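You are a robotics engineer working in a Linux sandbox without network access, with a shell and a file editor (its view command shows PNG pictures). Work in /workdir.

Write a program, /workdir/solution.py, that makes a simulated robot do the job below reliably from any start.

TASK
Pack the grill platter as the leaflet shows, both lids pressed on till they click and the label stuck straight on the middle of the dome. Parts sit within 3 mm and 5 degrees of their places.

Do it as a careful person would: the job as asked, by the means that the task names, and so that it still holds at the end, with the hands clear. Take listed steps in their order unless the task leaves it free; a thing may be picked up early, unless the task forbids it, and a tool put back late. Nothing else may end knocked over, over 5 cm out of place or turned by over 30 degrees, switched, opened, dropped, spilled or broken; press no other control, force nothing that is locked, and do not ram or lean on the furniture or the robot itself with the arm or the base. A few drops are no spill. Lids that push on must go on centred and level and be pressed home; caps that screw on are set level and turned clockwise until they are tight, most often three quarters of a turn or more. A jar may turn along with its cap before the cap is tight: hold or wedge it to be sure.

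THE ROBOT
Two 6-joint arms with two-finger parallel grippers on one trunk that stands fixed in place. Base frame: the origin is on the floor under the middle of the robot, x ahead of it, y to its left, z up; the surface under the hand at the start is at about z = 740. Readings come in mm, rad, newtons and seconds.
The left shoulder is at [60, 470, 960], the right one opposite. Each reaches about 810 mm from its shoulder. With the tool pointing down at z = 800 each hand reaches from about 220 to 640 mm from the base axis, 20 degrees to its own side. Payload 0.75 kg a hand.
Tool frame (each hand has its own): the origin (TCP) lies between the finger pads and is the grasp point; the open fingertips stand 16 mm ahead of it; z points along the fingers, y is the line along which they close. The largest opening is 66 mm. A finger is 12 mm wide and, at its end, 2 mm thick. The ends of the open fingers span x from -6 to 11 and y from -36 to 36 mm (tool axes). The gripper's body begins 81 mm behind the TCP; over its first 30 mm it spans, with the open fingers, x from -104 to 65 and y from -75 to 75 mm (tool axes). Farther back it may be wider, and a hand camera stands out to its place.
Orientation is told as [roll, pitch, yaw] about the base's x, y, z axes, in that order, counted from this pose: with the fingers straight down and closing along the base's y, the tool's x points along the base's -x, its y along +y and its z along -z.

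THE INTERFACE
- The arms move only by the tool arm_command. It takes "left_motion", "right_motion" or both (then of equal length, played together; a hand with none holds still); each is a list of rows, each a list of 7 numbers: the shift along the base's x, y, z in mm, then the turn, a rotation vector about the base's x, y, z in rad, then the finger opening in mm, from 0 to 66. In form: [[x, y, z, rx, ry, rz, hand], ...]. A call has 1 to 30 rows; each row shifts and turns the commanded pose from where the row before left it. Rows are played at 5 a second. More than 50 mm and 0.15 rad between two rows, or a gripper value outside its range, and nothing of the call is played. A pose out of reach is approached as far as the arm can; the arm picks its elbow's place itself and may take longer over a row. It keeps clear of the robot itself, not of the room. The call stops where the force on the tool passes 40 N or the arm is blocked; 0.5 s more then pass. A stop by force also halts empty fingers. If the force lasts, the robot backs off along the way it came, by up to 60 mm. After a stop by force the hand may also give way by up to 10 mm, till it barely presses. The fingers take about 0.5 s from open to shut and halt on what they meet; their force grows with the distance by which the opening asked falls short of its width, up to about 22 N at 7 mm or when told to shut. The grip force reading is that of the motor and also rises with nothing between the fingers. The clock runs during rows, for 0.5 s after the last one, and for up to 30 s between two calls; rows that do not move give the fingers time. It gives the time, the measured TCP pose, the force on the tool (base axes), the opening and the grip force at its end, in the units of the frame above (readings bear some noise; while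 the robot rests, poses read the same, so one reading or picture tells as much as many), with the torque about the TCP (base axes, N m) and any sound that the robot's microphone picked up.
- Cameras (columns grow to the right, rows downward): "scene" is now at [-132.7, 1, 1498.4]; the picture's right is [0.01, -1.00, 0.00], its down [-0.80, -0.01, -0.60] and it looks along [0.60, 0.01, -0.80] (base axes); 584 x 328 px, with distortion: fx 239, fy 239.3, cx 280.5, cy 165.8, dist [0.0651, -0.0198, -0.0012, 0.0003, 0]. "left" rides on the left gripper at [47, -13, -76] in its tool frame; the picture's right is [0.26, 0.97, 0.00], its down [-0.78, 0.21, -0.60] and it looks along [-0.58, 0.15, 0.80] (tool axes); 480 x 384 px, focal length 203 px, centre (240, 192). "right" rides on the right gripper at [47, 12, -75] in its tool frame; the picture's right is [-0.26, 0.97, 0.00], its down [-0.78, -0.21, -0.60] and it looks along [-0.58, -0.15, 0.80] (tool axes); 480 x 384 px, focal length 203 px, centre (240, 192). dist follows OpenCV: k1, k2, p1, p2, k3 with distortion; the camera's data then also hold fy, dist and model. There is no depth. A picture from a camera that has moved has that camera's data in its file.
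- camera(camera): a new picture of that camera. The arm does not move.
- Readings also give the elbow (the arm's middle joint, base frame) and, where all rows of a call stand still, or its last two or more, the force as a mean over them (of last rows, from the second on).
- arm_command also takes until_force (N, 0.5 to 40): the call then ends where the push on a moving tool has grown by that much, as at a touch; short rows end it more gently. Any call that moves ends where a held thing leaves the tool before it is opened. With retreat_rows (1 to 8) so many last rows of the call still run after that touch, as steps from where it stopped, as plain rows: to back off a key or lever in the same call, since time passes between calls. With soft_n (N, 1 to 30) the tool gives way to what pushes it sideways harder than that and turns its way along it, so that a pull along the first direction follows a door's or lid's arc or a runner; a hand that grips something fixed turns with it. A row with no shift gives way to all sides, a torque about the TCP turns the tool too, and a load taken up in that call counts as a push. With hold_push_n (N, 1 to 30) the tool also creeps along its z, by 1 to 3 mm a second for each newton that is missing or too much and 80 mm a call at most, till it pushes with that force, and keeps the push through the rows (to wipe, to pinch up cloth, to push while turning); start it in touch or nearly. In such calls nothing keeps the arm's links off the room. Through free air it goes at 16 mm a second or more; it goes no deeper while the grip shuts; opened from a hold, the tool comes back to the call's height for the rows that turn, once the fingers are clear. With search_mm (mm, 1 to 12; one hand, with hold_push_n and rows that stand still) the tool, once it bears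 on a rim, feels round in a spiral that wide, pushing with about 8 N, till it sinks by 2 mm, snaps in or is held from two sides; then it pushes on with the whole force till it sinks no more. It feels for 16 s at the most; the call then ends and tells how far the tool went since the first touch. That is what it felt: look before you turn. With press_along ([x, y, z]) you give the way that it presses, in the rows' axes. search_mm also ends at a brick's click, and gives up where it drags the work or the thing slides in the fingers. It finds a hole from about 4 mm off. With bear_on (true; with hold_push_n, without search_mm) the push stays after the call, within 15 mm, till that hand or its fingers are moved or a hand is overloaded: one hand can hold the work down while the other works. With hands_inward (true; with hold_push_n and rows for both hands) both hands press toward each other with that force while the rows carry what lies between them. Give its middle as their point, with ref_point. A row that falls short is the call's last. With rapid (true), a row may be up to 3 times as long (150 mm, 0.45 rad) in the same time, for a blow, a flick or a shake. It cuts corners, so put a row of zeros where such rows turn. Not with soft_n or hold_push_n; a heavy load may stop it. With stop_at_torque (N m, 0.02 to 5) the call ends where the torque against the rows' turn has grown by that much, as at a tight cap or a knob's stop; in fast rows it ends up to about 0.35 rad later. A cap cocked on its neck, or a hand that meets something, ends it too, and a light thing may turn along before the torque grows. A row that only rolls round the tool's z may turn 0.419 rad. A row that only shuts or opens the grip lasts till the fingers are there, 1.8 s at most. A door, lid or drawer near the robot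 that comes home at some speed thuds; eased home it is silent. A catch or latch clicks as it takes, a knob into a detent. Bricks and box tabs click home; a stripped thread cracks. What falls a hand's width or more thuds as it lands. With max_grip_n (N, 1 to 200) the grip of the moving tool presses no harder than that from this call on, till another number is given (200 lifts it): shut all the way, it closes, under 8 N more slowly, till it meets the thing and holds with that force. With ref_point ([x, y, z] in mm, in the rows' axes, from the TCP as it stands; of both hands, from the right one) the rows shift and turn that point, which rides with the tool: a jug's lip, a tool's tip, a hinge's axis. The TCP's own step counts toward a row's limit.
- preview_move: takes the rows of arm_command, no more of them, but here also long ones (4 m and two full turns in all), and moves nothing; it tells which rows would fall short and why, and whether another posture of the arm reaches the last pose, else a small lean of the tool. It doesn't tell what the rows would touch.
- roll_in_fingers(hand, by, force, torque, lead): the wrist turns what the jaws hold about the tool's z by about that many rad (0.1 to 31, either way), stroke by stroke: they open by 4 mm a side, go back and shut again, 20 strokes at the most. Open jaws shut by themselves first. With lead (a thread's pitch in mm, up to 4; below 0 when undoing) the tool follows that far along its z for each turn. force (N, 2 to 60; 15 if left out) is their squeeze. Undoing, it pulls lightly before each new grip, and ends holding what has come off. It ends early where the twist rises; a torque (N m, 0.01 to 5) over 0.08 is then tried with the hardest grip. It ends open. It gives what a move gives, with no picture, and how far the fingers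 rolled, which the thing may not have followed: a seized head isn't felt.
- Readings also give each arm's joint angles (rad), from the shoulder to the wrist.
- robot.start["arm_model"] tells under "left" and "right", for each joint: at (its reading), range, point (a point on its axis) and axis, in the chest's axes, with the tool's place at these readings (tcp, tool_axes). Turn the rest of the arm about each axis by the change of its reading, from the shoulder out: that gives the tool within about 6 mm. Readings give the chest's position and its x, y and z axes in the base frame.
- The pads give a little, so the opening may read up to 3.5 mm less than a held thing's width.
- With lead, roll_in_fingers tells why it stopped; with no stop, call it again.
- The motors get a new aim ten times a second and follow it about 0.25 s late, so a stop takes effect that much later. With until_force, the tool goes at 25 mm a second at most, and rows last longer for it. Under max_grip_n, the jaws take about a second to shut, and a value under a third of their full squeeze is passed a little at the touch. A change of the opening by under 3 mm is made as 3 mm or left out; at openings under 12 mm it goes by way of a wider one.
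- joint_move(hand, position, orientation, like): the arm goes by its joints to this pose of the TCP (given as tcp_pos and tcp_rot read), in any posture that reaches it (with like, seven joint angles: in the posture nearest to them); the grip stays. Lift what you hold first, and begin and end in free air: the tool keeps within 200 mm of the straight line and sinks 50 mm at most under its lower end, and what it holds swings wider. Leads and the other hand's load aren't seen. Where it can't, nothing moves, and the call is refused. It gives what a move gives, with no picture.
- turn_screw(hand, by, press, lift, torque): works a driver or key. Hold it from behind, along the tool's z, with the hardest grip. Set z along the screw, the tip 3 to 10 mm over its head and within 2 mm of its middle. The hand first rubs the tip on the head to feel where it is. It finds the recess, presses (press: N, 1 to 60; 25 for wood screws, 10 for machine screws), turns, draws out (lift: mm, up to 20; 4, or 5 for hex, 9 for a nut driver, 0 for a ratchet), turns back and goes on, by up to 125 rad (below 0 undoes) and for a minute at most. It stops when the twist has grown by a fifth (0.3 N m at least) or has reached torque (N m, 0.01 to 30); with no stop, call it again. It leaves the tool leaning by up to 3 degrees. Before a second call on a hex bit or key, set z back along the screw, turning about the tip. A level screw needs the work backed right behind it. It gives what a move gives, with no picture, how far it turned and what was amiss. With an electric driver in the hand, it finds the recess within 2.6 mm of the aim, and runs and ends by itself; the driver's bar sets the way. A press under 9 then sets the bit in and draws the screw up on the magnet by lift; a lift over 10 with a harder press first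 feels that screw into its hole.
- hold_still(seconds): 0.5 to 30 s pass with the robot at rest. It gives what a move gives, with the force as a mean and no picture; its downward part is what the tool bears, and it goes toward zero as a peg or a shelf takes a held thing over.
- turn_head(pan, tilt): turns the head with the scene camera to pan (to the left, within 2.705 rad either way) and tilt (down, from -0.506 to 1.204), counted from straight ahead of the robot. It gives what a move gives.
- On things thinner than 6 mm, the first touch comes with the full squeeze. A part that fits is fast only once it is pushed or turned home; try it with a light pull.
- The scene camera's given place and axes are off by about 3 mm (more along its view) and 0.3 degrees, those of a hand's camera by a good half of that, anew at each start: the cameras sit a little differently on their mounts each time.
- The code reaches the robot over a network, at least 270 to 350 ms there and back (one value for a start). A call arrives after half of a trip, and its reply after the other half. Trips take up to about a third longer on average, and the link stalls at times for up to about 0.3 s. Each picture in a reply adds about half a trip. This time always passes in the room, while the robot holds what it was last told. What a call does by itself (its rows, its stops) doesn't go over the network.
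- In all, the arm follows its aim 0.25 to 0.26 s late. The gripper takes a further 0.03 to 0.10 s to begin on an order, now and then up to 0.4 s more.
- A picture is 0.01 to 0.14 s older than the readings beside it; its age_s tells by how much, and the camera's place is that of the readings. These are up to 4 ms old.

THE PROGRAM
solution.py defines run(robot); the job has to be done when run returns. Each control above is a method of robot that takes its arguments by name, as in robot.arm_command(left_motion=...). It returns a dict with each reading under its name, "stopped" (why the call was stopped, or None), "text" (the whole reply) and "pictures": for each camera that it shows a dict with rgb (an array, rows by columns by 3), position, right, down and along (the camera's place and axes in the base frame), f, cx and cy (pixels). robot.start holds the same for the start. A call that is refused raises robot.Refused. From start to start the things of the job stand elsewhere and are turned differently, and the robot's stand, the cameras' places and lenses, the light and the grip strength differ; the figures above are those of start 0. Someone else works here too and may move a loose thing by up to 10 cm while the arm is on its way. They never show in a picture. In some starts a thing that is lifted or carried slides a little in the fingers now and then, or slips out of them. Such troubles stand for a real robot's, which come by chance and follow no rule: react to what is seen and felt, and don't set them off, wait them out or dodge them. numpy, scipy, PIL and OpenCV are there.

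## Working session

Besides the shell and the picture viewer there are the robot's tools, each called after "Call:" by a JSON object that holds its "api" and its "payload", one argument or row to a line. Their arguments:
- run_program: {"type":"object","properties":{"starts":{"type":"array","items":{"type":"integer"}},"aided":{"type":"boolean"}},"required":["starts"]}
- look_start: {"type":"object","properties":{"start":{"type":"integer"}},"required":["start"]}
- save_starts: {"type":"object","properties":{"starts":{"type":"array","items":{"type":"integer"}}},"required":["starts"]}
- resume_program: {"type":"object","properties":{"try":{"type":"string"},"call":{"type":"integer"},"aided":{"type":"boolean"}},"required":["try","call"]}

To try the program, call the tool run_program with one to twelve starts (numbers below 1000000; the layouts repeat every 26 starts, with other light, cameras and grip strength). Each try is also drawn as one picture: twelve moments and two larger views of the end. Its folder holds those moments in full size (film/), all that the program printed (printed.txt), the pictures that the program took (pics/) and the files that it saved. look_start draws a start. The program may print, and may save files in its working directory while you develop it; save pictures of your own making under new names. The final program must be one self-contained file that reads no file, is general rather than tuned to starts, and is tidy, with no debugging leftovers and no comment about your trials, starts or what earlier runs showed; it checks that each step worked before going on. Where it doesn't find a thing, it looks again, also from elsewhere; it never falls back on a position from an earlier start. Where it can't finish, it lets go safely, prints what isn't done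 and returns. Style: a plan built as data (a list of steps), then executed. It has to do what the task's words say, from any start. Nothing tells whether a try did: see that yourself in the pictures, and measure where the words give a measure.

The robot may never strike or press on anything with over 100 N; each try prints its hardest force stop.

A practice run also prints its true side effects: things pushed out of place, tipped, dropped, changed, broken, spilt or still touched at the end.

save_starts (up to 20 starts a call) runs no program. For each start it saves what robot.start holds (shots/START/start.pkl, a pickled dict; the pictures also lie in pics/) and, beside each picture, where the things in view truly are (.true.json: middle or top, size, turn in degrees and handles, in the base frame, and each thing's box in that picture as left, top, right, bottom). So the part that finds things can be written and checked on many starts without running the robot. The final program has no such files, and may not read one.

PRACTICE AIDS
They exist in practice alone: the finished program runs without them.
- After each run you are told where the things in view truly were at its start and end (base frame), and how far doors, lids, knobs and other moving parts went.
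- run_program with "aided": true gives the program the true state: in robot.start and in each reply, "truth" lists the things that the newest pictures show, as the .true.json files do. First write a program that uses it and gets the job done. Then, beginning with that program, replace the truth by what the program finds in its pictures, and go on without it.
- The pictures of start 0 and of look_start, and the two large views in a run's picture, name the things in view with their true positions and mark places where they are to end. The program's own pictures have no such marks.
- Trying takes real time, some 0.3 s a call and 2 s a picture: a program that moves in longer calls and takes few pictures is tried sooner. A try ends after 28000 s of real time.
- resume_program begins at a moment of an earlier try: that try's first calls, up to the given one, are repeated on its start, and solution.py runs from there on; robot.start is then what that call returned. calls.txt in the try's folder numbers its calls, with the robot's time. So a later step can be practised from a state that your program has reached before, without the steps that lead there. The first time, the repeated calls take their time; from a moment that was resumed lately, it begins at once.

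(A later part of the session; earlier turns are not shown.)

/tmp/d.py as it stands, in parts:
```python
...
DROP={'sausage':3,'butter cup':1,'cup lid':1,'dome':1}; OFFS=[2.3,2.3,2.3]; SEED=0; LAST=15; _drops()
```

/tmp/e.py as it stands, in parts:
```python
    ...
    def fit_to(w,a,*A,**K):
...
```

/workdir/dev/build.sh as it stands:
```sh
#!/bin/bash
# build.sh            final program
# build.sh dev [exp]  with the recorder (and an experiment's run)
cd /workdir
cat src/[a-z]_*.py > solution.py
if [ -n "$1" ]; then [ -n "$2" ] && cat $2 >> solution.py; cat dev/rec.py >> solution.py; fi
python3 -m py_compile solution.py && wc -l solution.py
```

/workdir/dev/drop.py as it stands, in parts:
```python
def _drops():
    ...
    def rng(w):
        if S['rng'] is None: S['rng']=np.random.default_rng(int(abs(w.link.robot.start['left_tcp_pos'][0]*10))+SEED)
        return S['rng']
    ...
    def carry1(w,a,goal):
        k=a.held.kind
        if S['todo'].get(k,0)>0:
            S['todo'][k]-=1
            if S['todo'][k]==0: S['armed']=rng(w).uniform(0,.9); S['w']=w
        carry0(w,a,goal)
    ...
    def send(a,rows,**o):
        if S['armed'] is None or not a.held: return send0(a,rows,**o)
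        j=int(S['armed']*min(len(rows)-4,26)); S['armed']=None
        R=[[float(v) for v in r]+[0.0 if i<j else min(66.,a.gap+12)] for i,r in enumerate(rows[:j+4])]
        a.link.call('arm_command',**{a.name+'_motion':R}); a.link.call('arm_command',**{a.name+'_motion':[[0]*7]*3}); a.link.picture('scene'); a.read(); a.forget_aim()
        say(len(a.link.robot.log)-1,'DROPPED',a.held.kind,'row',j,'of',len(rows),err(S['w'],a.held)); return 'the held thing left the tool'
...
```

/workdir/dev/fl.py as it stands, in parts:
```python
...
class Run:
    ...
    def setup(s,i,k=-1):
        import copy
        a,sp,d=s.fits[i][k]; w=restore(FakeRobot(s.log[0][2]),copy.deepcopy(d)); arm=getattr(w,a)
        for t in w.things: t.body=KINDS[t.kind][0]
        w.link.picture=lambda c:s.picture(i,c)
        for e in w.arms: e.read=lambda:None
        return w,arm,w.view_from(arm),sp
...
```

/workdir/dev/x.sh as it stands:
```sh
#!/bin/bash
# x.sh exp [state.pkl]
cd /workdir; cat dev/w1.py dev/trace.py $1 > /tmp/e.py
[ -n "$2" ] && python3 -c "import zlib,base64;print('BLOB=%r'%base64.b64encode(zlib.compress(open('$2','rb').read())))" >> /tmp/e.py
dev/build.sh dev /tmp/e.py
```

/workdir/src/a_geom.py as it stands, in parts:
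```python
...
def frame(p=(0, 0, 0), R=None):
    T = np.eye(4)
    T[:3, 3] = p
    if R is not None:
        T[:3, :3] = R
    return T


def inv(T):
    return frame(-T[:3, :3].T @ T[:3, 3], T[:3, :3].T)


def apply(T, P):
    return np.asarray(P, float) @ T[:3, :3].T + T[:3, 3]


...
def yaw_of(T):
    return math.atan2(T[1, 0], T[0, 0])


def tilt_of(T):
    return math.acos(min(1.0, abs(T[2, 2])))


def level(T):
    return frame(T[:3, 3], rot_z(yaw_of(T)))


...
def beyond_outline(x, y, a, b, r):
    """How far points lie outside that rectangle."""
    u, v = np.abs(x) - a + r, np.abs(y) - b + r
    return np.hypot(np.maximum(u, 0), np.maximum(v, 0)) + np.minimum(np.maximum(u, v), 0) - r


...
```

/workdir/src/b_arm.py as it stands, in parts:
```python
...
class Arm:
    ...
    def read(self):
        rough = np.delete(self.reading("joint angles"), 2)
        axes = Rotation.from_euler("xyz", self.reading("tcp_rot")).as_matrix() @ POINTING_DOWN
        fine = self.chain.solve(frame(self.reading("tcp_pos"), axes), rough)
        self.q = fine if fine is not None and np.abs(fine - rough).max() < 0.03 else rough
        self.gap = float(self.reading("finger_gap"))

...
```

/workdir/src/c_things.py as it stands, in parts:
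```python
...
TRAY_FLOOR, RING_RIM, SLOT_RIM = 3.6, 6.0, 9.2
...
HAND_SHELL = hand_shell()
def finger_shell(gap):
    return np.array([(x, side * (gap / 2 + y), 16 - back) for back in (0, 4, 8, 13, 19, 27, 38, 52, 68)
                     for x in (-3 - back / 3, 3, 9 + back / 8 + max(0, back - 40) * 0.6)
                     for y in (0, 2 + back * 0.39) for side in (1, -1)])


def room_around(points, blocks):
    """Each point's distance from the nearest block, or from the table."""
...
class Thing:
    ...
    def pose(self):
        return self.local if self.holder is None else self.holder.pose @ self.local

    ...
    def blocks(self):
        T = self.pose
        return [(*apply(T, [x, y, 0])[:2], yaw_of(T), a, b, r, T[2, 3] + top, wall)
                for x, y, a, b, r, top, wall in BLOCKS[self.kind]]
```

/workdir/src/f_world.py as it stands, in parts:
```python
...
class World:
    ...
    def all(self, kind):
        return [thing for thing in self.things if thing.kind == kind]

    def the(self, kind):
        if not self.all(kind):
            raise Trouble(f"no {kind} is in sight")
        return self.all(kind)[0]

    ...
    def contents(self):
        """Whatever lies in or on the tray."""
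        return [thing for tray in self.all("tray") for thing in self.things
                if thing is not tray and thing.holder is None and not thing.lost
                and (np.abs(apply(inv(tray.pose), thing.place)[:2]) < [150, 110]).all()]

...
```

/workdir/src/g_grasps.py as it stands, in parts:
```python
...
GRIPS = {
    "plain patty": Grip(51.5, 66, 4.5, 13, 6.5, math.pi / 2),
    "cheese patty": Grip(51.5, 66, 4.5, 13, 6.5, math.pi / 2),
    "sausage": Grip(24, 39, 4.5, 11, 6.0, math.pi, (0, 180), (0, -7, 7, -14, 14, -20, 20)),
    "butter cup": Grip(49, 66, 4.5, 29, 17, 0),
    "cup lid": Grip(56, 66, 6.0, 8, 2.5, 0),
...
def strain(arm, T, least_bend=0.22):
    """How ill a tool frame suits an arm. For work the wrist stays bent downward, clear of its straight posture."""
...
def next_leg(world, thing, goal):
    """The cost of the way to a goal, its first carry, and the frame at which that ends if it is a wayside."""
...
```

View /workdir/pics/m.png

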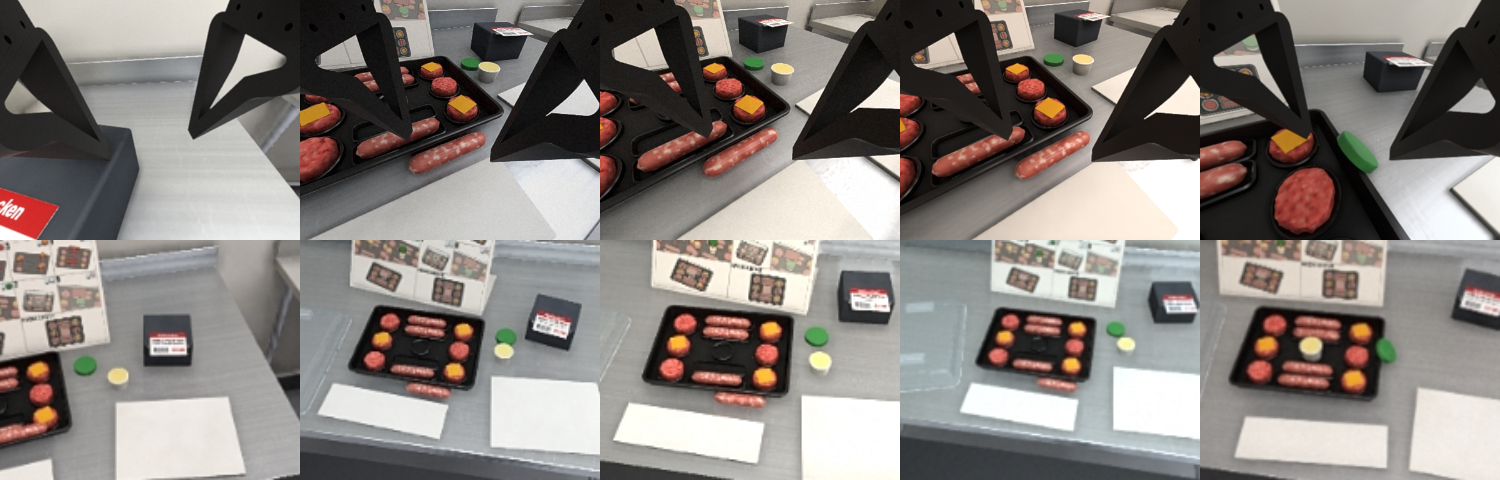

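```bash
cd /workdir; cat > dev/t15.py <<'E'
exec(open('/workdir/dev/fl.py').read())
import time
for n in sys.argv[1:]:
    r=Run(n); i=max(r.fits); w,arm,v,sp=r.setup(i); w.fit_to(arm,v,sp); tray=w.the('tray')
    s=[t for t in w.all('sausage') if t not in w.contents()][0]; L=inv(tray.pose)@s.pose
    print(n,L[:3,3],np.degrees(yaw_of(L)),np.degrees(tilt_of(L)),'gap to flange',beyond_outline(*apply(L,s.body)[:,:2].T,160,120,20).min().round(1))
    goal=tray.pose@frame((0,-86.5,TRAY_FLOOR)); g=GRIPS['sausage']; B=w.blocks(s); src=level(s.pose)
    for op in (39,32,28):
      R=[]
      for st in g.stances:
        for h in g.headings:
            T=src@g.frame(h,st,-10)
            if strain(w.left,T)<50: R.append((round(room_around(apply(T,finger_shell(op)),B).min(),1),round(room_around(apply(T,HAND_SHELL),B).min()),np.degrees(st[:2]).round().tolist(),round(strain(w.left,T),1)))
      print('  ',op,sorted(R)[::-1][:3])
    t=time.time(); c,leg,stop=next_leg(w,s,goal); print('   next_leg',round(c,1),stop if stop is None else stop[:3,3],'%.1fs'%(time.time()-t))
E
export OMP_NUM_THREADS=1 OPENBLAS_NUM_THREADS=1; python3 dev/t15.py 042_start55 042_start57 042_start65
```

```text
042_start55 [ 51.2 -133.7   0.1] 179.3457745869944 0.05075735635806009 gap to flange 2.2
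   39 [(np.float64(-3.3), 73, [-8.0, 0.0], np.float64(0.5)), (np.float64(-3.3), 73, [-8.0, 0.0], np.float64(0.0)), (np.float64(-3.3), 69, [-15.0, 0.0], np.float64(0.4))]
   32 [(np.float64(-3.7), 68, [0.0, 20.0], np.float64(0.0)), (np.float64(-3.7), 68, [0.0, -20.0], np.float64(1.5)), (np.float64(-3.8), 68, [-8.0, 7.0], np.float64(0.5))]
   28 [(np.float64(-1.8), 68, [0.0, 20.0], np.float64(0.0)), (np.float64(-1.8), 68, [0.0, -20.0], np.float64(1.5)), (np.float64(-2.1), 64, [8.0, -20.0], np.float64(1.8))]
   next_leg 1000.0 None 0.8s
042_start57 [ 58.4 -131.2   0.0] 179.5467370755795 0.04128307281015951 gap to flange -0.3
   39 [(np.float64(-0.8), 73, [-8.0, 0.0], np.float64(0.6)), (np.float64(-0.8), 69, [-15.0, 0.0], np.float64(0.5)), (np.float64(-0.8), 66, [0.0, 0.0], np.float64(0.8))]
   32 [(np.float64(-4.1), 47, [-27.0, 20.0], np.float64(0.0)), (np.float64(-4.1), 43, [27.0, -20.0], np.float64(2.6)), (np.float64(-4.1), 36, [32.0, -20.0], np.float64(2.4))]
   28 [(np.float64(-4.0), 69, [0.0, 7.0], np.float64(0.0)), (np.float64(-4.0), 69, [0.0, -7.0], np.float64(1.0)), (np.float64(-4.1), 76, [-8.0, 7.0], np.float64(0.0))]
   next_leg 1000.0 None 1.0s
042_start65 [ 74.1 -135.1   0.2] 179.00008590834673 0.03750934563798848 gap to flange 3.4
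   39 [(np.float64(-3.7), 68, [0.0, 20.0], np.float64(0.0)), (np.float64(-3.7), 68, [0.0, -20.0], np.float64(1.6)), (np.float64(-3.8), 64, [8.0, -20.0], np.float64(1.7))]
   32 [(np.float64(-2.4), 68, [0.0, 20.0], np.float64(0.0)), (np.float64(-2.4), 68, [0.0, -20.0], np.float64(1.6)), (np.float64(-2.5), 64, [8.0, -20.0], np.float64(1.7))]
   28 [(np.float64(-0.6), 68, [0.0, 20.0], np.float64(0.0)), (np.float64(-0.7), 68, [0.0, -20.0], np.float64(1.6)), (np.float64(-0.7), 64, [8.0, -20.0], np.float64(1.7))]
   next_leg 1000.0 None 0.9s
```

```bash
cd /workdir; python3 - <<'E'
s=open('dev/drop.py').read()
s=s.replace("""            if S['todo'][k]==0: S['armed']=rng(w).uniform(0,.9); S['w']=w""","""            if S['todo'][k]==0 or S['todo'][k]%2==0 and 'patty' in k: S['armed']=rng(w).uniform(0.1,1); S['w']=w""")
s=s.replace("min(len(rows)-4,26)","min(len(rows)-4,26)")
open('dev/drop.py','w').write(s)
E
(cat dev/drop.py; echo "DROP={'plain patty':5,'cheese patty':5}; OFFS=[]; SEED=1; LAST=7; _drops()") > /tmp/d.py; dev/x.sh /tmp/d.py
```

```text
2409 solution.py
```

Call:
{"api": "run_program", "payload": {
  "starts": [27,28,29,30,31,32,34,39],
  "aided": true
}}

```text
start 27: the program ran to its end; ended at 1038 s after 410 calls; force stops 0; side effects: none; picture: runs/045_start27/film.png
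truly, at the start (base frame, mm): platter tray middle [514.0, 201.0, 753.0], turned -90.0 degrees; plain patty middle [313.0, -83.0, 757.0], turned -92.0 degrees; cheese-topped patty middle [403.0, -87.0, 758.0], turned -92.0 degrees; plain patty middle [310.0, -168.0, 757.0], turned -92.0 degrees; cheese-topped patty middle [400.0, -172.0, 758.0], turned -92.0 degrees; plain patty middle [306.0, -253.0, 757.0], turned -92.0 degrees; cheese-topped patty middle [396.0, -257.0, 758.0], turned -92.0 degrees; beef sausage middle [267.0, 220.0, 759.0], turned -86.0 degrees; beef sausage middle [277.0, 80.0, 759.0], turned -86.0 degrees; beef sausage middle [317.0, 223.0, 759.0], turned -86.0 degrees; beef sausage middle [327.0, 83.0, 759.0], turned -86.0 degrees; butter cup middle [516.0, -17.0, 756.0], turned -109.0 degrees; platter label middle [666.0, -174.0, 815.0], turned -103.0 degrees; cup lid middle [604.0, -26.0, 745.0], turned -72.0 degrees; clear dome lid middle [469.0, 549.0, 771.0], turned 7.0 degrees; patty board middle [355.0, -170.0, 744.0], turned -92.0 degrees
truly, at the end (base frame, mm): platter tray middle [513.0, 202.0, 753.0], turned -90.0 degrees; plain patty middle [582.0, 305.0, 753.0], turned -93.0 degrees; cheese-topped patty middle [511.0, 306.0, 754.0], turned 91.0 degrees; plain patty middle [441.0, 306.0, 753.0], turned 84.0 degrees; cheese-topped patty middle [581.0, 99.0, 754.0], turned 1.0 degrees; plain patty middle [513.0, 98.0, 753.0], turned 71.0 degrees; cheese-topped patty middle [442.0, 98.0, 754.0], turned 91.0 degrees; beef sausage middle [267.0, 220.0, 759.0], turned -86.0 degrees; beef sausage middle [277.0, 80.0, 759.0], turned -86.0 degrees; beef sausage middle [317.0, 223.0, 759.0], turned -86.0 degrees; beef sausage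 middle [327.0, 83.0, 759.0], turned -86.0 degrees; butter cup middle [516.0, -17.0, 756.0], turned -109.0 degrees; platter label middle [666.0, -174.0, 815.0], turned -103.0 degrees; cup lid middle [604.0, -26.0, 745.0], turned -72.0 degrees; clear dome lid middle [469.0, 549.0, 771.0], turned 7.0 degrees; patty board middle [355.0, -170.0, 744.0], turned -92.0 degrees
Trying to pack a plain patty: the left arm was stopped: the held thing left the tool
Trying to pack a plain patty: the left arm was stopped: the held thing left the tool
Trying to pack a plain patty: the right arm was stopped: the held thing left the tool
Trying to pack a cheese patty: the left arm was stopped: the held thing left the tool
Trying to pack a cheese patty: the right arm was stopped: the held thing left the tool
Trying to pack a cheese patty: the left arm was stopped: the held thing left the tool
The platter is packed.

start 28: the program ran to its end; ended at 223 s after 72 calls; force stops 0; side effects: none; picture: runs/045_start28/film.png
truly, at the start (base frame, mm): platter tray middle [504.0, 217.0, 753.0], turned -87.0 degrees; plain patty middle [316.0, -80.0, 757.0], turned -98.0 degrees; cheese-topped patty middle [405.0, -93.0, 758.0], turned -98.0 degrees; plain patty middle [304.0, -164.0, 757.0], turned -98.0 degrees; cheese-topped patty middle [393.0, -178.0, 758.0], turned -98.0 degrees; plain patty middle [291.0, -248.0, 757.0], turned -98.0 degrees; cheese-topped patty middle [380.0, -262.0, 758.0], turned -98.0 degrees; beef sausage middle [271.0, 304.0, 759.0], turned -87.0 degrees; beef sausage middle [277.0, 164.0, 759.0], turned -87.0 degrees; beef sausage middle [321.0, 306.0, 759.0], turned -87.0 degrees; beef sausage middle [327.0, 166.0, 759.0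], turned -87.0 degrees; butter cup middle [517.0, -72.0, 756.0], turned -85.0 degrees; platter label middle [550.0, -200.0, 815.0], turned -102.0 degrees; cup lid middle [588.0, 1.0, 745.0], turned -96.0 degrees; clear dome lid middle [453.0, 578.0, 771.0], turned -2.0 degrees; patty board middle [348.0, -171.0, 744.0], turned -98.0 degrees
truly, at the end (base frame, mm): platter tray middle [504.0, 217.0, 753.0], turned -87.0 degrees; plain patty middle [475.0, 91.0, 760.0], turned -94.0 degrees; cheese-topped patty middle [405.0, -93.0, 758.0], turned -98.0 degrees; plain patty middle [304.0, -164.0, 757.0], turned -98.0 degrees; cheese-topped patty middle [393.0, -178.0, 758.0], turned -98.0 degrees; plain patty middle [291.0, -248.0, 757.0], turned -98.0 degrees; cheese-topped patty middle [380.0, -262.0, 758.0], turned -98.0 degrees; beef sausage middle [271.0, 304.0, 759.0], turned -87.0 degrees; beef sausage middle [277.0, 164.0, 759.0], turned -87.0 degrees; beef sausage middle [321.0, 306.0, 759.0], turned -87.0 degrees; beef sausage middle [327.0, 166.0, 759.0], turned -87.0 degrees; butter cup middle [517.0, -72.0, 756.0], turned -85.0 degrees; platter label middle [550.0, -200.0, 815.0], turned -102.0 degrees; cup lid middle [588.0, 1.0, 745.0], turned -96.0 degrees; clear dome lid middle [453.0, 578.0, 771.0], turned -2.0 degrees; sausage board middle [299.0, 235.0, 744.0], turned -87.0 degrees
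Trying to pack a plain patty: the left arm was stopped: the held thing left the tool
Trying to pack a plain patty: no hand can bring the plain patty to its place
Trying to pack a plain patty: no hand can bring the plain patty to its place
Trying to pack a plain patty: no hand can bring the plain patty to its place
Trying to pack a plain patty: no hand can bring the plain patty to its place
Trying to pack a plain patty: no hand can bring the plain patty to its place
Not done: pack a plain patty; pack a plain patty; pack a plain patty; pack a cheese patty; pack a cheese patty; pack a cheese patty

start 29: the program ran to its end; ended at 1007 s after 340 calls; force stops 0; side effects: none; picture: runs/045_start29/film.png
truly, at the start (base frame, mm): platter tray middle [541.0, 189.0, 753.0], turned -92.0 degrees; plain patty middle [339.0, -59.0, 757.0], turned -86.0 degrees; cheese-topped patty middle [429.0, -52.0, 758.0], turned -86.0 degrees; plain patty middle [345.0, -143.0, 757.0], turned -86.0 degrees; cheese-topped patty middle [435.0, -137.0, 758.0], turned -86.0 degrees; plain patty middle [351.0, -228.0, 757.0], turned -86.0 degrees; cheese-topped patty middle [441.0, -222.0, 758.0], turned -86.0 degrees; beef sausage middle [322.0, 308.0, 759.0], turned -94.0 degrees; beef sausage middle [312.0, 168.0, 759.0], turned -94.0 degrees; beef sausage middle [372.0, 304.0, 759.0], turned -94.0 degrees; beef sausage middle [362.0, 165.0, 759.0], turned -94.0 degrees; butter cup middle [540.0, -30.0, 756.0], turned -94.0 degrees; platter label middle [607.0, -144.0, 815.0], turned -103.0 degrees; cup lid middle [614.0, -35.0, 745.0], turned -90.0 degrees; clear dome lid middle [470.0, 532.0, 771.0], turned -1.0 degrees; sausage board middle [342.0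, 236.0, 744.0], turned -94.0 degrees
truly, at the end (base frame, mm): platter tray middle [541.0, 189.0, 753.0], turned -92.0 degrees; plain patty middle [617.0, 290.0, 753.0], turned -90.0 degrees; cheese-topped patty middle [490.0, 58.0, 769.0], turned -91.0 degrees; plain patty middle [474.0, 296.0, 753.0], turned 77.0 degrees; cheese-topped patty middle [435.0, -137.0, 758.0], turned -86.0 degrees; plain patty middle [537.0, 85.0, 753.0], turned 71.0 degrees; cheese-topped patty middle [441.0, -222.0, 758.0], turned -86.0 degrees; beef sausage middle [322.0, 308.0, 759.0], turned -94.0 degrees; beef sausage middle [312.0, 168.0, 759.0], turned -94.0 degrees; beef sausage middle [372.0, 304.0, 759.0], turned -94.0 degrees; beef sausage middle [362.0, 165.0, 759.0], turned -94.0 degrees; butter cup middle [540.0, -30.0, 756.0], turned -94.0 degrees; platter label middle [607.0, -144.0, 815.0], turned -103.0 degrees; cup lid middle [614.0, -35.0, 745.0], turned -90.0 degrees; clear dome lid middle [470.0, 532.0, 771.0], turned -1.0 degrees; sausage board middle [342.0, 236.0, 744.0], turned -94.0 degrees
Trying to pack a plain patty: the left arm was stopped: the held thing left the tool
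Trying to pack a plain patty: the left arm was stopped: the held thing left the tool
Trying to pack a plain patty: the right arm was stopped: the held thing left the tool
Trying to pack a cheese patty: the left arm was stopped: the held thing left the tool
Trying to pack a cheese patty: not found: cheese patty
Trying to pack a cheese patty: not found: cheese patty
Trying to pack a cheese patty: not found: cheese patty
Trying to pack a cheese patty: not found: cheese patty
Trying to pack a cheese patty: not found: cheese patty
Not done: pack a cheese patty; pack a cheese patty; pack a cheese patty

start 30: the program ran to its end; ended at 943 s after 351 calls; force stops 0; side effects: none; picture: runs/045_start30/film.png
truly, at the start (base frame, mm): platter tray middle [499.0, 105.0, 753.0], turned -86.0 degrees; plain patty middle [307.0, -180.0, 757.0], turned -87.0 degrees; cheese-topped patty middle [397.0, -176.0, 758.0], turned -87.0 degrees; plain patty middle [311.0, -265.0, 757.0], turned -87.0 degrees; cheese-topped patty middle [401.0, -260.0, 758.0], turned -87.0 degrees; plain patty middle [315.0, -350.0, 757.0], turned -87.0 degrees; cheese-topped patty middle [405.0, -345.0, 758.0], turned -87.0 degrees; beef sausage middle [279.0, 146.0, 759.0], turned -92.0 degrees; beef sausage middle [275.0, 6.0, 759.0], turned -92.0 degrees; beef sausage middle [329.0, 144.0, 759.0], turned -92.0 degrees; beef sausage middle [325.0, 4.0, 759.0], turned -92.0 degrees; butter cup middle [519.0, -142.0, 756.0], turned -85.0 degrees; platter label middle [696.0, -209.0, 815.0], turned -96.0 degrees; cup lid middle [616.0, -128.0, 745.0], turned -67.0 degrees; clear dome lid middle [425.0, 466.0, 771.0], turned -2.0 degrees; sausage board middle [302.0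, 75.0, 744.0], turned -92.0 degrees
truly, at the end (base frame, mm): platter tray middle [500.0, 106.0, 753.0], turned -86.0 degrees; plain patty middle [563.0, 215.0, 753.0], turned -86.0 degrees; cheese-topped patty middle [492.0, 210.0, 754.0], turned -86.0 degrees; plain patty middle [424.0, 204.0, 753.0], turned -89.0 degrees; cheese-topped patty middle [577.0, 7.0, 754.0], turned 4.0 degrees; plain patty middle [508.0, 2.0, 753.0], turned 94.0 degrees; cheese-topped patty middle [437.0, -3.0, 754.0], turned -85.0 degrees; beef sausage middle [279.0, 146.0, 759.0], turned -92.0 degrees; beef sausage middle [275.0, 6.0, 759.0], turned -92.0 degrees; beef sausage middle [329.0, 144.0, 759.0], turned -92.0 degrees; beef sausage middle [325.0, 4.0, 759.0], turned -92.0 degrees; butter cup middle [519.0, -142.0, 756.0], turned -85.0 degrees; platter label middle [696.0, -209.0, 815.0], turned -96.0 degrees; cup lid middle [616.0, -128.0, 745.0], turned -67.0 degrees; clear dome lid middle [425.0, 466.0, 771.0], turned -2.0 degrees; patty board middle [356.0, -263.0, 744.0], turned -87.0 degrees
Trying to pack a plain patty: the plain patty isn't where it should be
Trying to pack a plain patty: the right arm was stopped: the held thing left the tool
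Trying to pack a plain patty: the right arm was stopped: the held thing left the tool
Trying to pack a plain patty: the left arm was stopped: the held thing left the tool
Trying to pack a cheese patty: the right arm was stopped: the held thing left the tool
Trying to pack a cheese patty: the right arm was stopped: the held thing left the tool
Trying to pack a cheese patty: the right arm was stopped: the held thing left the tool
The platter is packed.

start 31: the program ran to its end; ended at 1372 s after 482 calls; force stops 0; side effects: none; picture: runs/045_start31/film.png
truly, at the start (base frame, mm): platter tray middle [521.0, 183.0, 753.0], turned -88.0 degrees; plain patty middle [288.0, -64.0, 757.0], turned -85.0 degrees; cheese-topped patty middle [378.0, -57.0, 758.0], turned -85.0 degrees; plain patty middle [295.0, -149.0, 757.0], turned -85.0 degrees; cheese-topped patty middle [385.0, -142.0, 758.0], turned -85.0 degrees; plain patty middle [302.0, -234.0, 757.0], turned -85.0 degrees; cheese-topped patty middle [392.0, -226.0, 758.0], turned -85.0 degrees; beef sausage middle [279.0, 278.0, 759.0], turned -91.0 degrees; beef sausage middle [277.0, 138.0, 759.0], turned -91.0 degrees; beef sausage middle [329.0, 277.0, 759.0], turned -91.0 degrees; beef sausage middle [327.0, 137.0, 759.0], turned -91.0 degrees; butter cup middle [505.0, -42.0, 756.0], turned -99.0 degrees; platter label middle [667.0, -144.0, 815.0], turned -86.0 degrees; cup lid middle [600.0, -32.0, 745.0], turned -105.0 degrees; clear dome lid middle [439.0, 558.0, 771.0], turned -2.0 degrees; sausage board middle [303.0, 207.0, 744.0], turned -91.0 degrees
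truly, at the end (base frame, mm): platter tray middle [520.0, 184.0, 753.0], turned -89.0 degrees; plain patty middle [447.0, 287.0, 753.0], turned 56.0 degrees; cheese-topped patty middle [518.0, 289.0, 754.0], turned 90.0 degrees; plain patty middle [587.0, 290.0, 753.0], turned -90.0 degrees; cheese-topped patty middle [592.0, 82.0, 754.0], turned 0.0 degrees; plain patty middle [523.0, 80.0, 753.0], turned 74.0 degrees; cheese-topped patty middle [451.0, 78.0, 754.0], turned 1.0 degrees; beef sausage middle [279.0, 278.0, 759.0], turned -91.0 degrees; beef sausage middle [277.0, 138.0, 759.0], turned -91.0 degrees; beef sausage middle [329.0, 277.0, 759.0], turned -91.0 degrees; beef sausage middle [327.0, 137.0, 759.0], turned -91.0 degrees; butter cup middle [505.0, -42.0, 756.0], turned -99.0 degrees; platter label middle [667.0, -144.0, 815.0], turned -86.0 degrees; cup lid middle [600.0, -32.0, 745.0], turned -105.0 degrees; clear dome lid middle [439.0, 558.0, 771.0], turned -2.0 degrees; sausage board middle [303.0, 207.0, 744.0], turned -91.0 degrees
Trying to pack a plain patty: the left arm was stopped: the held thing left the tool
Trying to pack a plain patty: the left arm was stopped: the held thing left the tool
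Trying to pack a plain patty: the plain patty can't be made out
Trying to pack a plain patty: not found: plain patty
Trying to pack a plain patty: the plain patty can't be made out
Trying to pack a plain patty: the plain patty didn't come between the fingers
Trying to pack a plain patty: the right arm was stopped: the held thing left the tool
Trying to pack a cheese patty: the left arm was stopped: the held thing left the tool
Trying to pack a cheese patty: the left arm was stopped: the held thing left the tool
Trying to pack a cheese patty: the right arm was stopped: the held thing left the tool
The platter is packed.

start 32: the program ran to its end; ended at 1094 s after 373 calls; force stops 0; side effects: none; picture: runs/045_start32/film.png
truly, at the start (base frame, mm): platter tray middle [497.0, 217.0, 753.0], turned -87.0 degrees; plain patty middle [314.0, -52.0, 757.0], turned -87.0 degrees; cheese-topped patty middle [404.0, -47.0, 758.0], turned -87.0 degrees; plain patty middle [319.0, -137.0, 757.0], turned -87.0 degrees; cheese-topped patty middle [409.0, -131.0, 758.0], turned -87.0 degrees; plain patty middle [324.0, -221.0, 757.0], turned -87.0 degrees; cheese-topped patty middle [414.0, -216.0, 758.0], turned -87.0 degrees; beef sausage middle [273.0, 263.0, 759.0], turned -88.0 degrees; beef sausage middle [277.0, 123.0, 759.0], turned -88.0 degrees; beef sausage middle [323.0, 265.0, 759.0], turned -88.0 degrees; beef sausage middle [327.0, 125.0, 759.0], turned -88.0 degrees; butter cup middle [521.0, 1.0, 756.0], turned -82.0 degrees; platter label middle [529.0, -236.0, 815.0], turned -55.0 degrees; cup lid middle [633.0, -60.0, 745.0], turned -121.0 degrees; clear dome lid middle [435.0, 571.0, 771.0], turned -5.0 degrees; patty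 board middle [364.0, -134.0, 744.0], turned -87.0 degrees
truly, at the end (base frame, mm): platter tray middle [496.0, 221.0, 753.0], turned -86.0 degrees; plain patty middle [559.0, 327.0, 753.0], turned 79.0 degrees; cheese-topped patty middle [480.0, 85.0, 774.0], turned -89.0 degrees; plain patty middle [419.0, 320.0, 753.0], turned 76.0 degrees; cheese-topped patty middle [409.0, -131.0, 758.0], turned -87.0 degrees; plain patty middle [503.0, 117.0, 753.0], turned 75.0 degrees; cheese-topped patty middle [414.0, -216.0, 758.0], turned -87.0 degrees; beef sausage middle [273.0, 263.0, 759.0], turned -88.0 degrees; beef sausage middle [277.0, 123.0, 759.0], turned -88.0 degrees; beef sausage middle [323.0, 265.0, 759.0], turned -88.0 degrees; beef sausage middle [327.0, 125.0, 759.0], turned -88.0 degrees; butter cup middle [521.0, 1.0, 756.0], turned -82.0 degrees; platter label middle [529.0, -236.0, 815.0], turned -55.0 degrees; cup lid middle [633.0, -60.0, 745.0], turned -121.0 degrees; clear dome lid middle [435.0, 571.0, 771.0], turned -5.0 degrees; sausage board middle [300.0, 194.0, 744.0], turned -88.0 degrees
Trying to pack a plain patty: the plain patty isn't where it should be
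Trying to pack a plain patty: the left arm was stopped: the held thing left the tool
Trying to pack a plain patty: the left arm was stopped: the held thing left the tool
Trying to pack a plain patty: the plain patty let the fingers shut to 37 mm
Trying to pack a plain patty: the right arm was stopped: the held thing left the tool
Trying to pack a cheese patty: the left arm was stopped: the held thing left the tool
Trying to pack a cheese patty: not found: cheese patty
Trying to pack a cheese patty: not found: cheese patty
Trying to pack a cheese patty: not found: cheese patty
Trying to pack a cheese patty: not found: cheese patty
Trying to pack a cheese patty: not found: cheese patty
Not done: pack a cheese patty; pack a cheese patty; pack a cheese patty

start 34: the program ran to its end; ended at 985 s after 374 calls; force stops 0; side effects: none; picture: runs/045_start34/film.png
truly, at the start (base frame, mm): platter tray middle [501.0, 214.0, 753.0], turned -93.0 degrees; plain patty middle [313.0, -72.0, 757.0], turned -92.0 degrees; cheese-topped patty middle [403.0, -75.0, 758.0], turned -92.0 degrees; plain patty middle [311.0, -157.0, 757.0], turned -92.0 degrees; cheese-topped patty middle [401.0, -160.0, 758.0], turned -92.0 degrees; plain patty middle [309.0, -242.0, 757.0], turned -92.0 degrees; cheese-topped patty middle [399.0, -245.0, 758.0], turned -92.0 degrees; beef sausage middle [267.0, 262.0, 759.0], turned -86.0 degrees; beef sausage middle [276.0, 123.0, 759.0], turned -86.0 degrees; beef sausage middle [317.0, 266.0, 759.0], turned -86.0 degrees; beef sausage middle [326.0, 126.0, 759.0], turned -86.0 degrees; butter cup middle [499.0, -29.0, 756.0], turned -85.0 degrees; platter label middle [516.0, -151.0, 815.0], turned -99.0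 degrees; cup lid middle [614.0, -35.0, 745.0], turned -98.0 degrees; clear dome lid middle [532.0, 527.0, 771.0], turned -2.0 degrees; patty board middle [356.0, -158.0, 744.0], turned -92.0 degrees
truly, at the end (base frame, mm): platter tray middle [498.0, 216.0, 753.0], turned -93.0 degrees; plain patty middle [574.0, 316.0, 753.0], turned 86.0 degrees; cheese-topped patty middle [503.0, 321.0, 754.0], turned 88.0 degrees; plain patty middle [432.0, 323.0, 753.0], turned 74.0 degrees; cheese-topped patty middle [564.0, 109.0, 754.0], turned -92.0 degrees; plain patty middle [493.0, 111.0, 753.0], turned 70.0 degrees; cheese-topped patty middle [423.0, 115.0, 754.0], turned 88.0 degrees; beef sausage middle [267.0, 262.0, 759.0], turned -86.0 degrees; beef sausage middle [276.0, 123.0, 759.0], turned -86.0 degrees; beef sausage middle [317.0, 266.0, 759.0], turned -86.0 degrees; beef sausage middle [326.0, 126.0, 759.0], turned -86.0 degrees; butter cup middle [499.0, -29.0, 756.0], turned -85.0 degrees; platter label middle [516.0, -151.0, 815.0], turned -99.0 degrees; cup lid middle [614.0, -35.0, 745.0], turned -98.0 degrees; clear dome lid middle [532.0, 527.0, 771.0], turned -2.0 degrees; sausage board middle [297.0, 194.0, 744.0], turned -86.0 degrees
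Trying to pack a plain patty: the left arm was stopped: the held thing left the tool
Trying to pack a plain patty: the left arm was stopped: the held thing left the tool
Trying to pack a plain patty: the right arm was stopped: the held thing left the tool
Trying to pack a cheese patty: the left arm was stopped: the held thing left the tool
Trying to pack a cheese patty: the right arm was stopped: the held thing left the tool
Trying to pack a cheese patty: the right arm was stopped: the held thing left the tool
The platter is packed.

start 39: the program ran to its end; ended at 1452 s after 496 calls; force stops 0; side effects: none; picture: runs/045_start39/film.png
truly, at the start (base frame, mm): platter tray middle [549.0, 156.0, 753.0], turned -91.0 degrees; plain patty middle [359.0, -111.0, 757.0], turned -89.0 degrees; cheese-topped patty middle [449.0, -109.0, 758.0], turned -89.0 degrees; plain patty middle [361.0, -196.0, 757.0], turned -89.0 degrees; cheese-topped patty middle [451.0, -194.0, 758.0], turned -89.0 degrees; plain patty middle [363.0, -281.0, 757.0], turned -89.0 degrees; cheese-topped patty middle [453.0, -279.0, 758.0], turned -89.0 degrees; beef sausage middle [317.0, 242.0, 759.0], turned -92.0 degrees; beef sausage middle [311.0, 102.0, 759.0], turned -92.0 degrees; beef sausage middle [367.0, 240.0, 759.0], turned -92.0 degrees; beef sausage middle [361.0, 100.0, 759.0], turned -92.0 degrees; butter cup middle [565.0, -93.0, 756.0], turned -107.0 degrees; platter label middle [700.0, -239.0, 815.0], turned -82.0 degrees; cup lid middle [644.0, -65.0, 745.0], turned -85.0 degrees; clear dome lid middle [506.0, 506.0, 771.0], turned 14.0 degrees; patty board middle [406.0, -195.0, 744.0], turned -89.0 degrees
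truly, at the end (base frame, mm): platter tray middle [547.0, 151.0, 753.0], turned -91.0 degrees; plain patty middle [619.0, 254.0, 753.0], turned -90.0 degrees; cheese-topped patty middle [549.0, 256.0, 754.0], turned -91.0 degrees; plain patty middle [478.0, 257.0, 753.0], turned 88.0 degrees; cheese-topped patty middle [615.0, 48.0, 754.0], turned -91.0 degrees; plain patty middle [545.0, 47.0, 753.0], turned 89.0 degrees; cheese-topped patty middle [476.0, -24.0, 765.0], turned -5.0 degrees; beef sausage middle [317.0, 242.0, 759.0], turned -92.0 degrees; beef sausage middle [311.0, 102.0, 759.0], turned -92.0 degrees; beef sausage middle [367.0, 240.0, 759.0], turned -92.0 degrees; beef sausage middle [361.0, 100.0, 759.0], turned -92.0 degrees; butter cup middle [565.0, -93.0, 756.0], turned -107.0 degrees; platter label middle [700.0, -239.0, 815.0], turned -82.0 degrees; cup lid middle [644.0, -65.0, 745.0], turned -85.0 degrees; clear dome lid middle [506.0, 506.0, 771.0], turned 14.0 degrees; sausage board middle [339.0, 171.0, 744.0], turned -92.0 degrees
Trying to pack a plain patty: the left arm was stopped: the held thing left the tool
Trying to pack a plain patty: the right arm was stopped: the held thing left the tool
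Trying to pack a plain patty: the left arm was stopped: the held thing left the tool
Trying to pack a cheese patty: the left arm was stopped: the held thing left the tool
Trying to pack a cheese patty: the cheese patty isn't where it should be
Trying to pack a cheese patty: the left arm was stopped: the held thing left the tool
Trying to pack a cheese patty: the right arm was stopped: the held thing left the tool
Trying to pack a cheese patty: the cheese patty let the fingers shut to 30 mm
Trying to pack a cheese patty: not found: cheese patty
Trying to pack a cheese patty: not found: cheese patty
Trying to pack a cheese patty: the cheese patty can't be made out
Trying to pack a cheese patty: the cheese patty can't be made out
Not done: pack a cheese patty
```

```bash
cd /workdir; for s in 27 28 29 30 31 32 34 39; do grep DROPPED runs/045_start$s/trace.txt | sed 's/.*row/row/; s/truth \[[^]]*\]//' | awk '{printf "%s/%s z%s%s t%s | ",$2,$4,$5,$6,$10}'; echo; done; for s in 28 29 32 39; do echo == $s; grep -v -e ' look ' -e ' ease ' runs/045_start$s/trace.txt | tac | sed '/DROPPED/q' | tac | head -9 | cut -c1-150; done; python3 - <<'E'
import cv2,glob,numpy as np,pickle
b=[]
for s in (28,29,32,39):
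    f=sorted(glob.glob('/workdir/runs/045_start%d/pics/*.png'%s),key=lambda x:int(x.split('/')[-1].split('_')[0]))
    hs=[x for x in f if 'scene' not in x]; h=hs[-1] if s in(28,39) else hs[-3]; c=[x for x in f if 'scene' in x][-1 if s in (28,39) else -3]
    b.append(np.vstack([cv2.resize(cv2.imread(h)[::-1,::-1],(375,300)),cv2.resize(cv2.imread(c)[110:230,200:350],(375,300),interpolation=cv2.INTER_CUBIC)]))
cv2.imwrite('pics/m.png',np.hstack(b))
E
```

```text
6/24 zz[740.0,758.0] t0 | 8/70 zz[748.0,766.0] t0 | 10/55 zz[748.0,766.0] t0 | 17/30 zz[743.0,775.0] t12 | 3/55 zz[748.0,768.0] t0 | 2/24 zz[748.0,768.0] t0 | 
15/30 zz[751.0,769.0] t0 | 
19/29 zz[752.0,770.0] t0 | 9/69 zz[748.0,766.0] t0 | 21/52 zz[748.0,766.0] t0 | 9/32 zz[750.0,788.0] t21 | 
22/27 zz[744.0,762.0] t0 | 7/30 zz[748.0,766.0] t0 | 5/23 zz[751.0,771.0] t2 | 9/22 zz[740.0,760.0] t0 | 23/57 zz[748.0,768.0] t0 | 6/27 zz[748.0,768.0] t0 | 
12/31 zz[742.0,775.0] t15 | 8/67 zz[742.0,775.0] t15 | 12/53 zz[748.0,766.0] t0 | 13/26 zz[743.0,776.0] t14 | 18/23 zz[744.0,764.0] t0 | 3/36 zz[748.0,768.0] t0 | 
20/68 zz[733.0,790.0] t36 | 12/65 zz[743.0,791.0] t28 | 18/55 zz[748.0,766.0] t0 | 8/24 zz[762.0,787.0] t6 | 
18/29 zz[743.0,775.0] t16 | 7/69 zz[748.0,766.0] t0 | 10/54 zz[748.0,766.0] t0 | 24/31 zz[742.0,775.0] t12 | 7/54 zz[748.0,768.0] t0 | 17/33 zz[736.0,776.0] t16 | 
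20/28 zz[752.0,770.0] t0 | 5/56 zz[748.0,766.0] t0 | 10/30 zz[734.0,794.0] t49 | 20/35 zz[743.0,775.0] t13 | 12/29 zz[738.0,770.0] t10 | 25/35 zz[734.0,795.0] t51 | 
== 28
27 DROPPED plain patty row 15 of 30 truth [-54.7 -72.0] z[751.0, 769.0] yaw -94 tilt 0
TROUBLE the left arm was stopped: the held thing left the tool
   37 found feeder [429.4  95.9 740.0] 10 
   50 found plain patty [487.3  97.4 743.6] 0 truth [-12.3  -6.4] z[751.0, 769.0] yaw -94 tilt 0
TROUBLE no hand can bring the plain patty to its place
TROUBLE no hand can bring the plain patty to its place
TROUBLE no hand can bring the plain patty to its place
TROUBLE no hand can bring the plain patty to its place
TROUBLE no hand can bring the plain patty to its place
== 29
196 DROPPED cheese patty row 9 of 32 truth [-32.7 -54.3] z[750.0, 788.0] yaw -91 tilt 21
TROUBLE the left arm was stopped: the held thing left the tool
TROUBLE not found: cheese patty
TROUBLE not found: cheese patty
TROUBLE not found: cheese patty
TROUBLE not found: cheese patty
TROUBLE not found: cheese patty
== 32
229 DROPPED cheese patty row 8 of 24 truth [-17.8 -101.0] z[762.0, 787.0] yaw -89 tilt 6
TROUBLE the left arm was stopped: the held thing left the tool
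TROUBLE not found: cheese patty
TROUBLE not found: cheese patty
TROUBLE not found: cheese patty
TROUBLE not found: cheese patty
TROUBLE not found: cheese patty
== 39
358 DROPPED cheese patty row 25 of 35 truth [  5.5 -62.9] z[734.0, 795.0] yaw -9 tilt 51
TROUBLE the right arm was stopped: the held thing left the tool
   365 found cheese patty [472.7 -12.7 740.0] 0 truth [  5.3  -1.3] z[734.0, 795.0] yaw -9 tilt 51
368 PICK left cheese patty [477.6  -9.0 755.6] tilt 23 stretch 1.007
TROUBLE the cheese patty let the fingers shut to 30 mm
   386 found feeder [432.0   5.2 740.0] 356 
   388 found feeder [749.3 -225.7 740.0] 281 
   390 found feeder [432.2   3.6 740.0] -4 
TROUBLE not found: cheese patty
```

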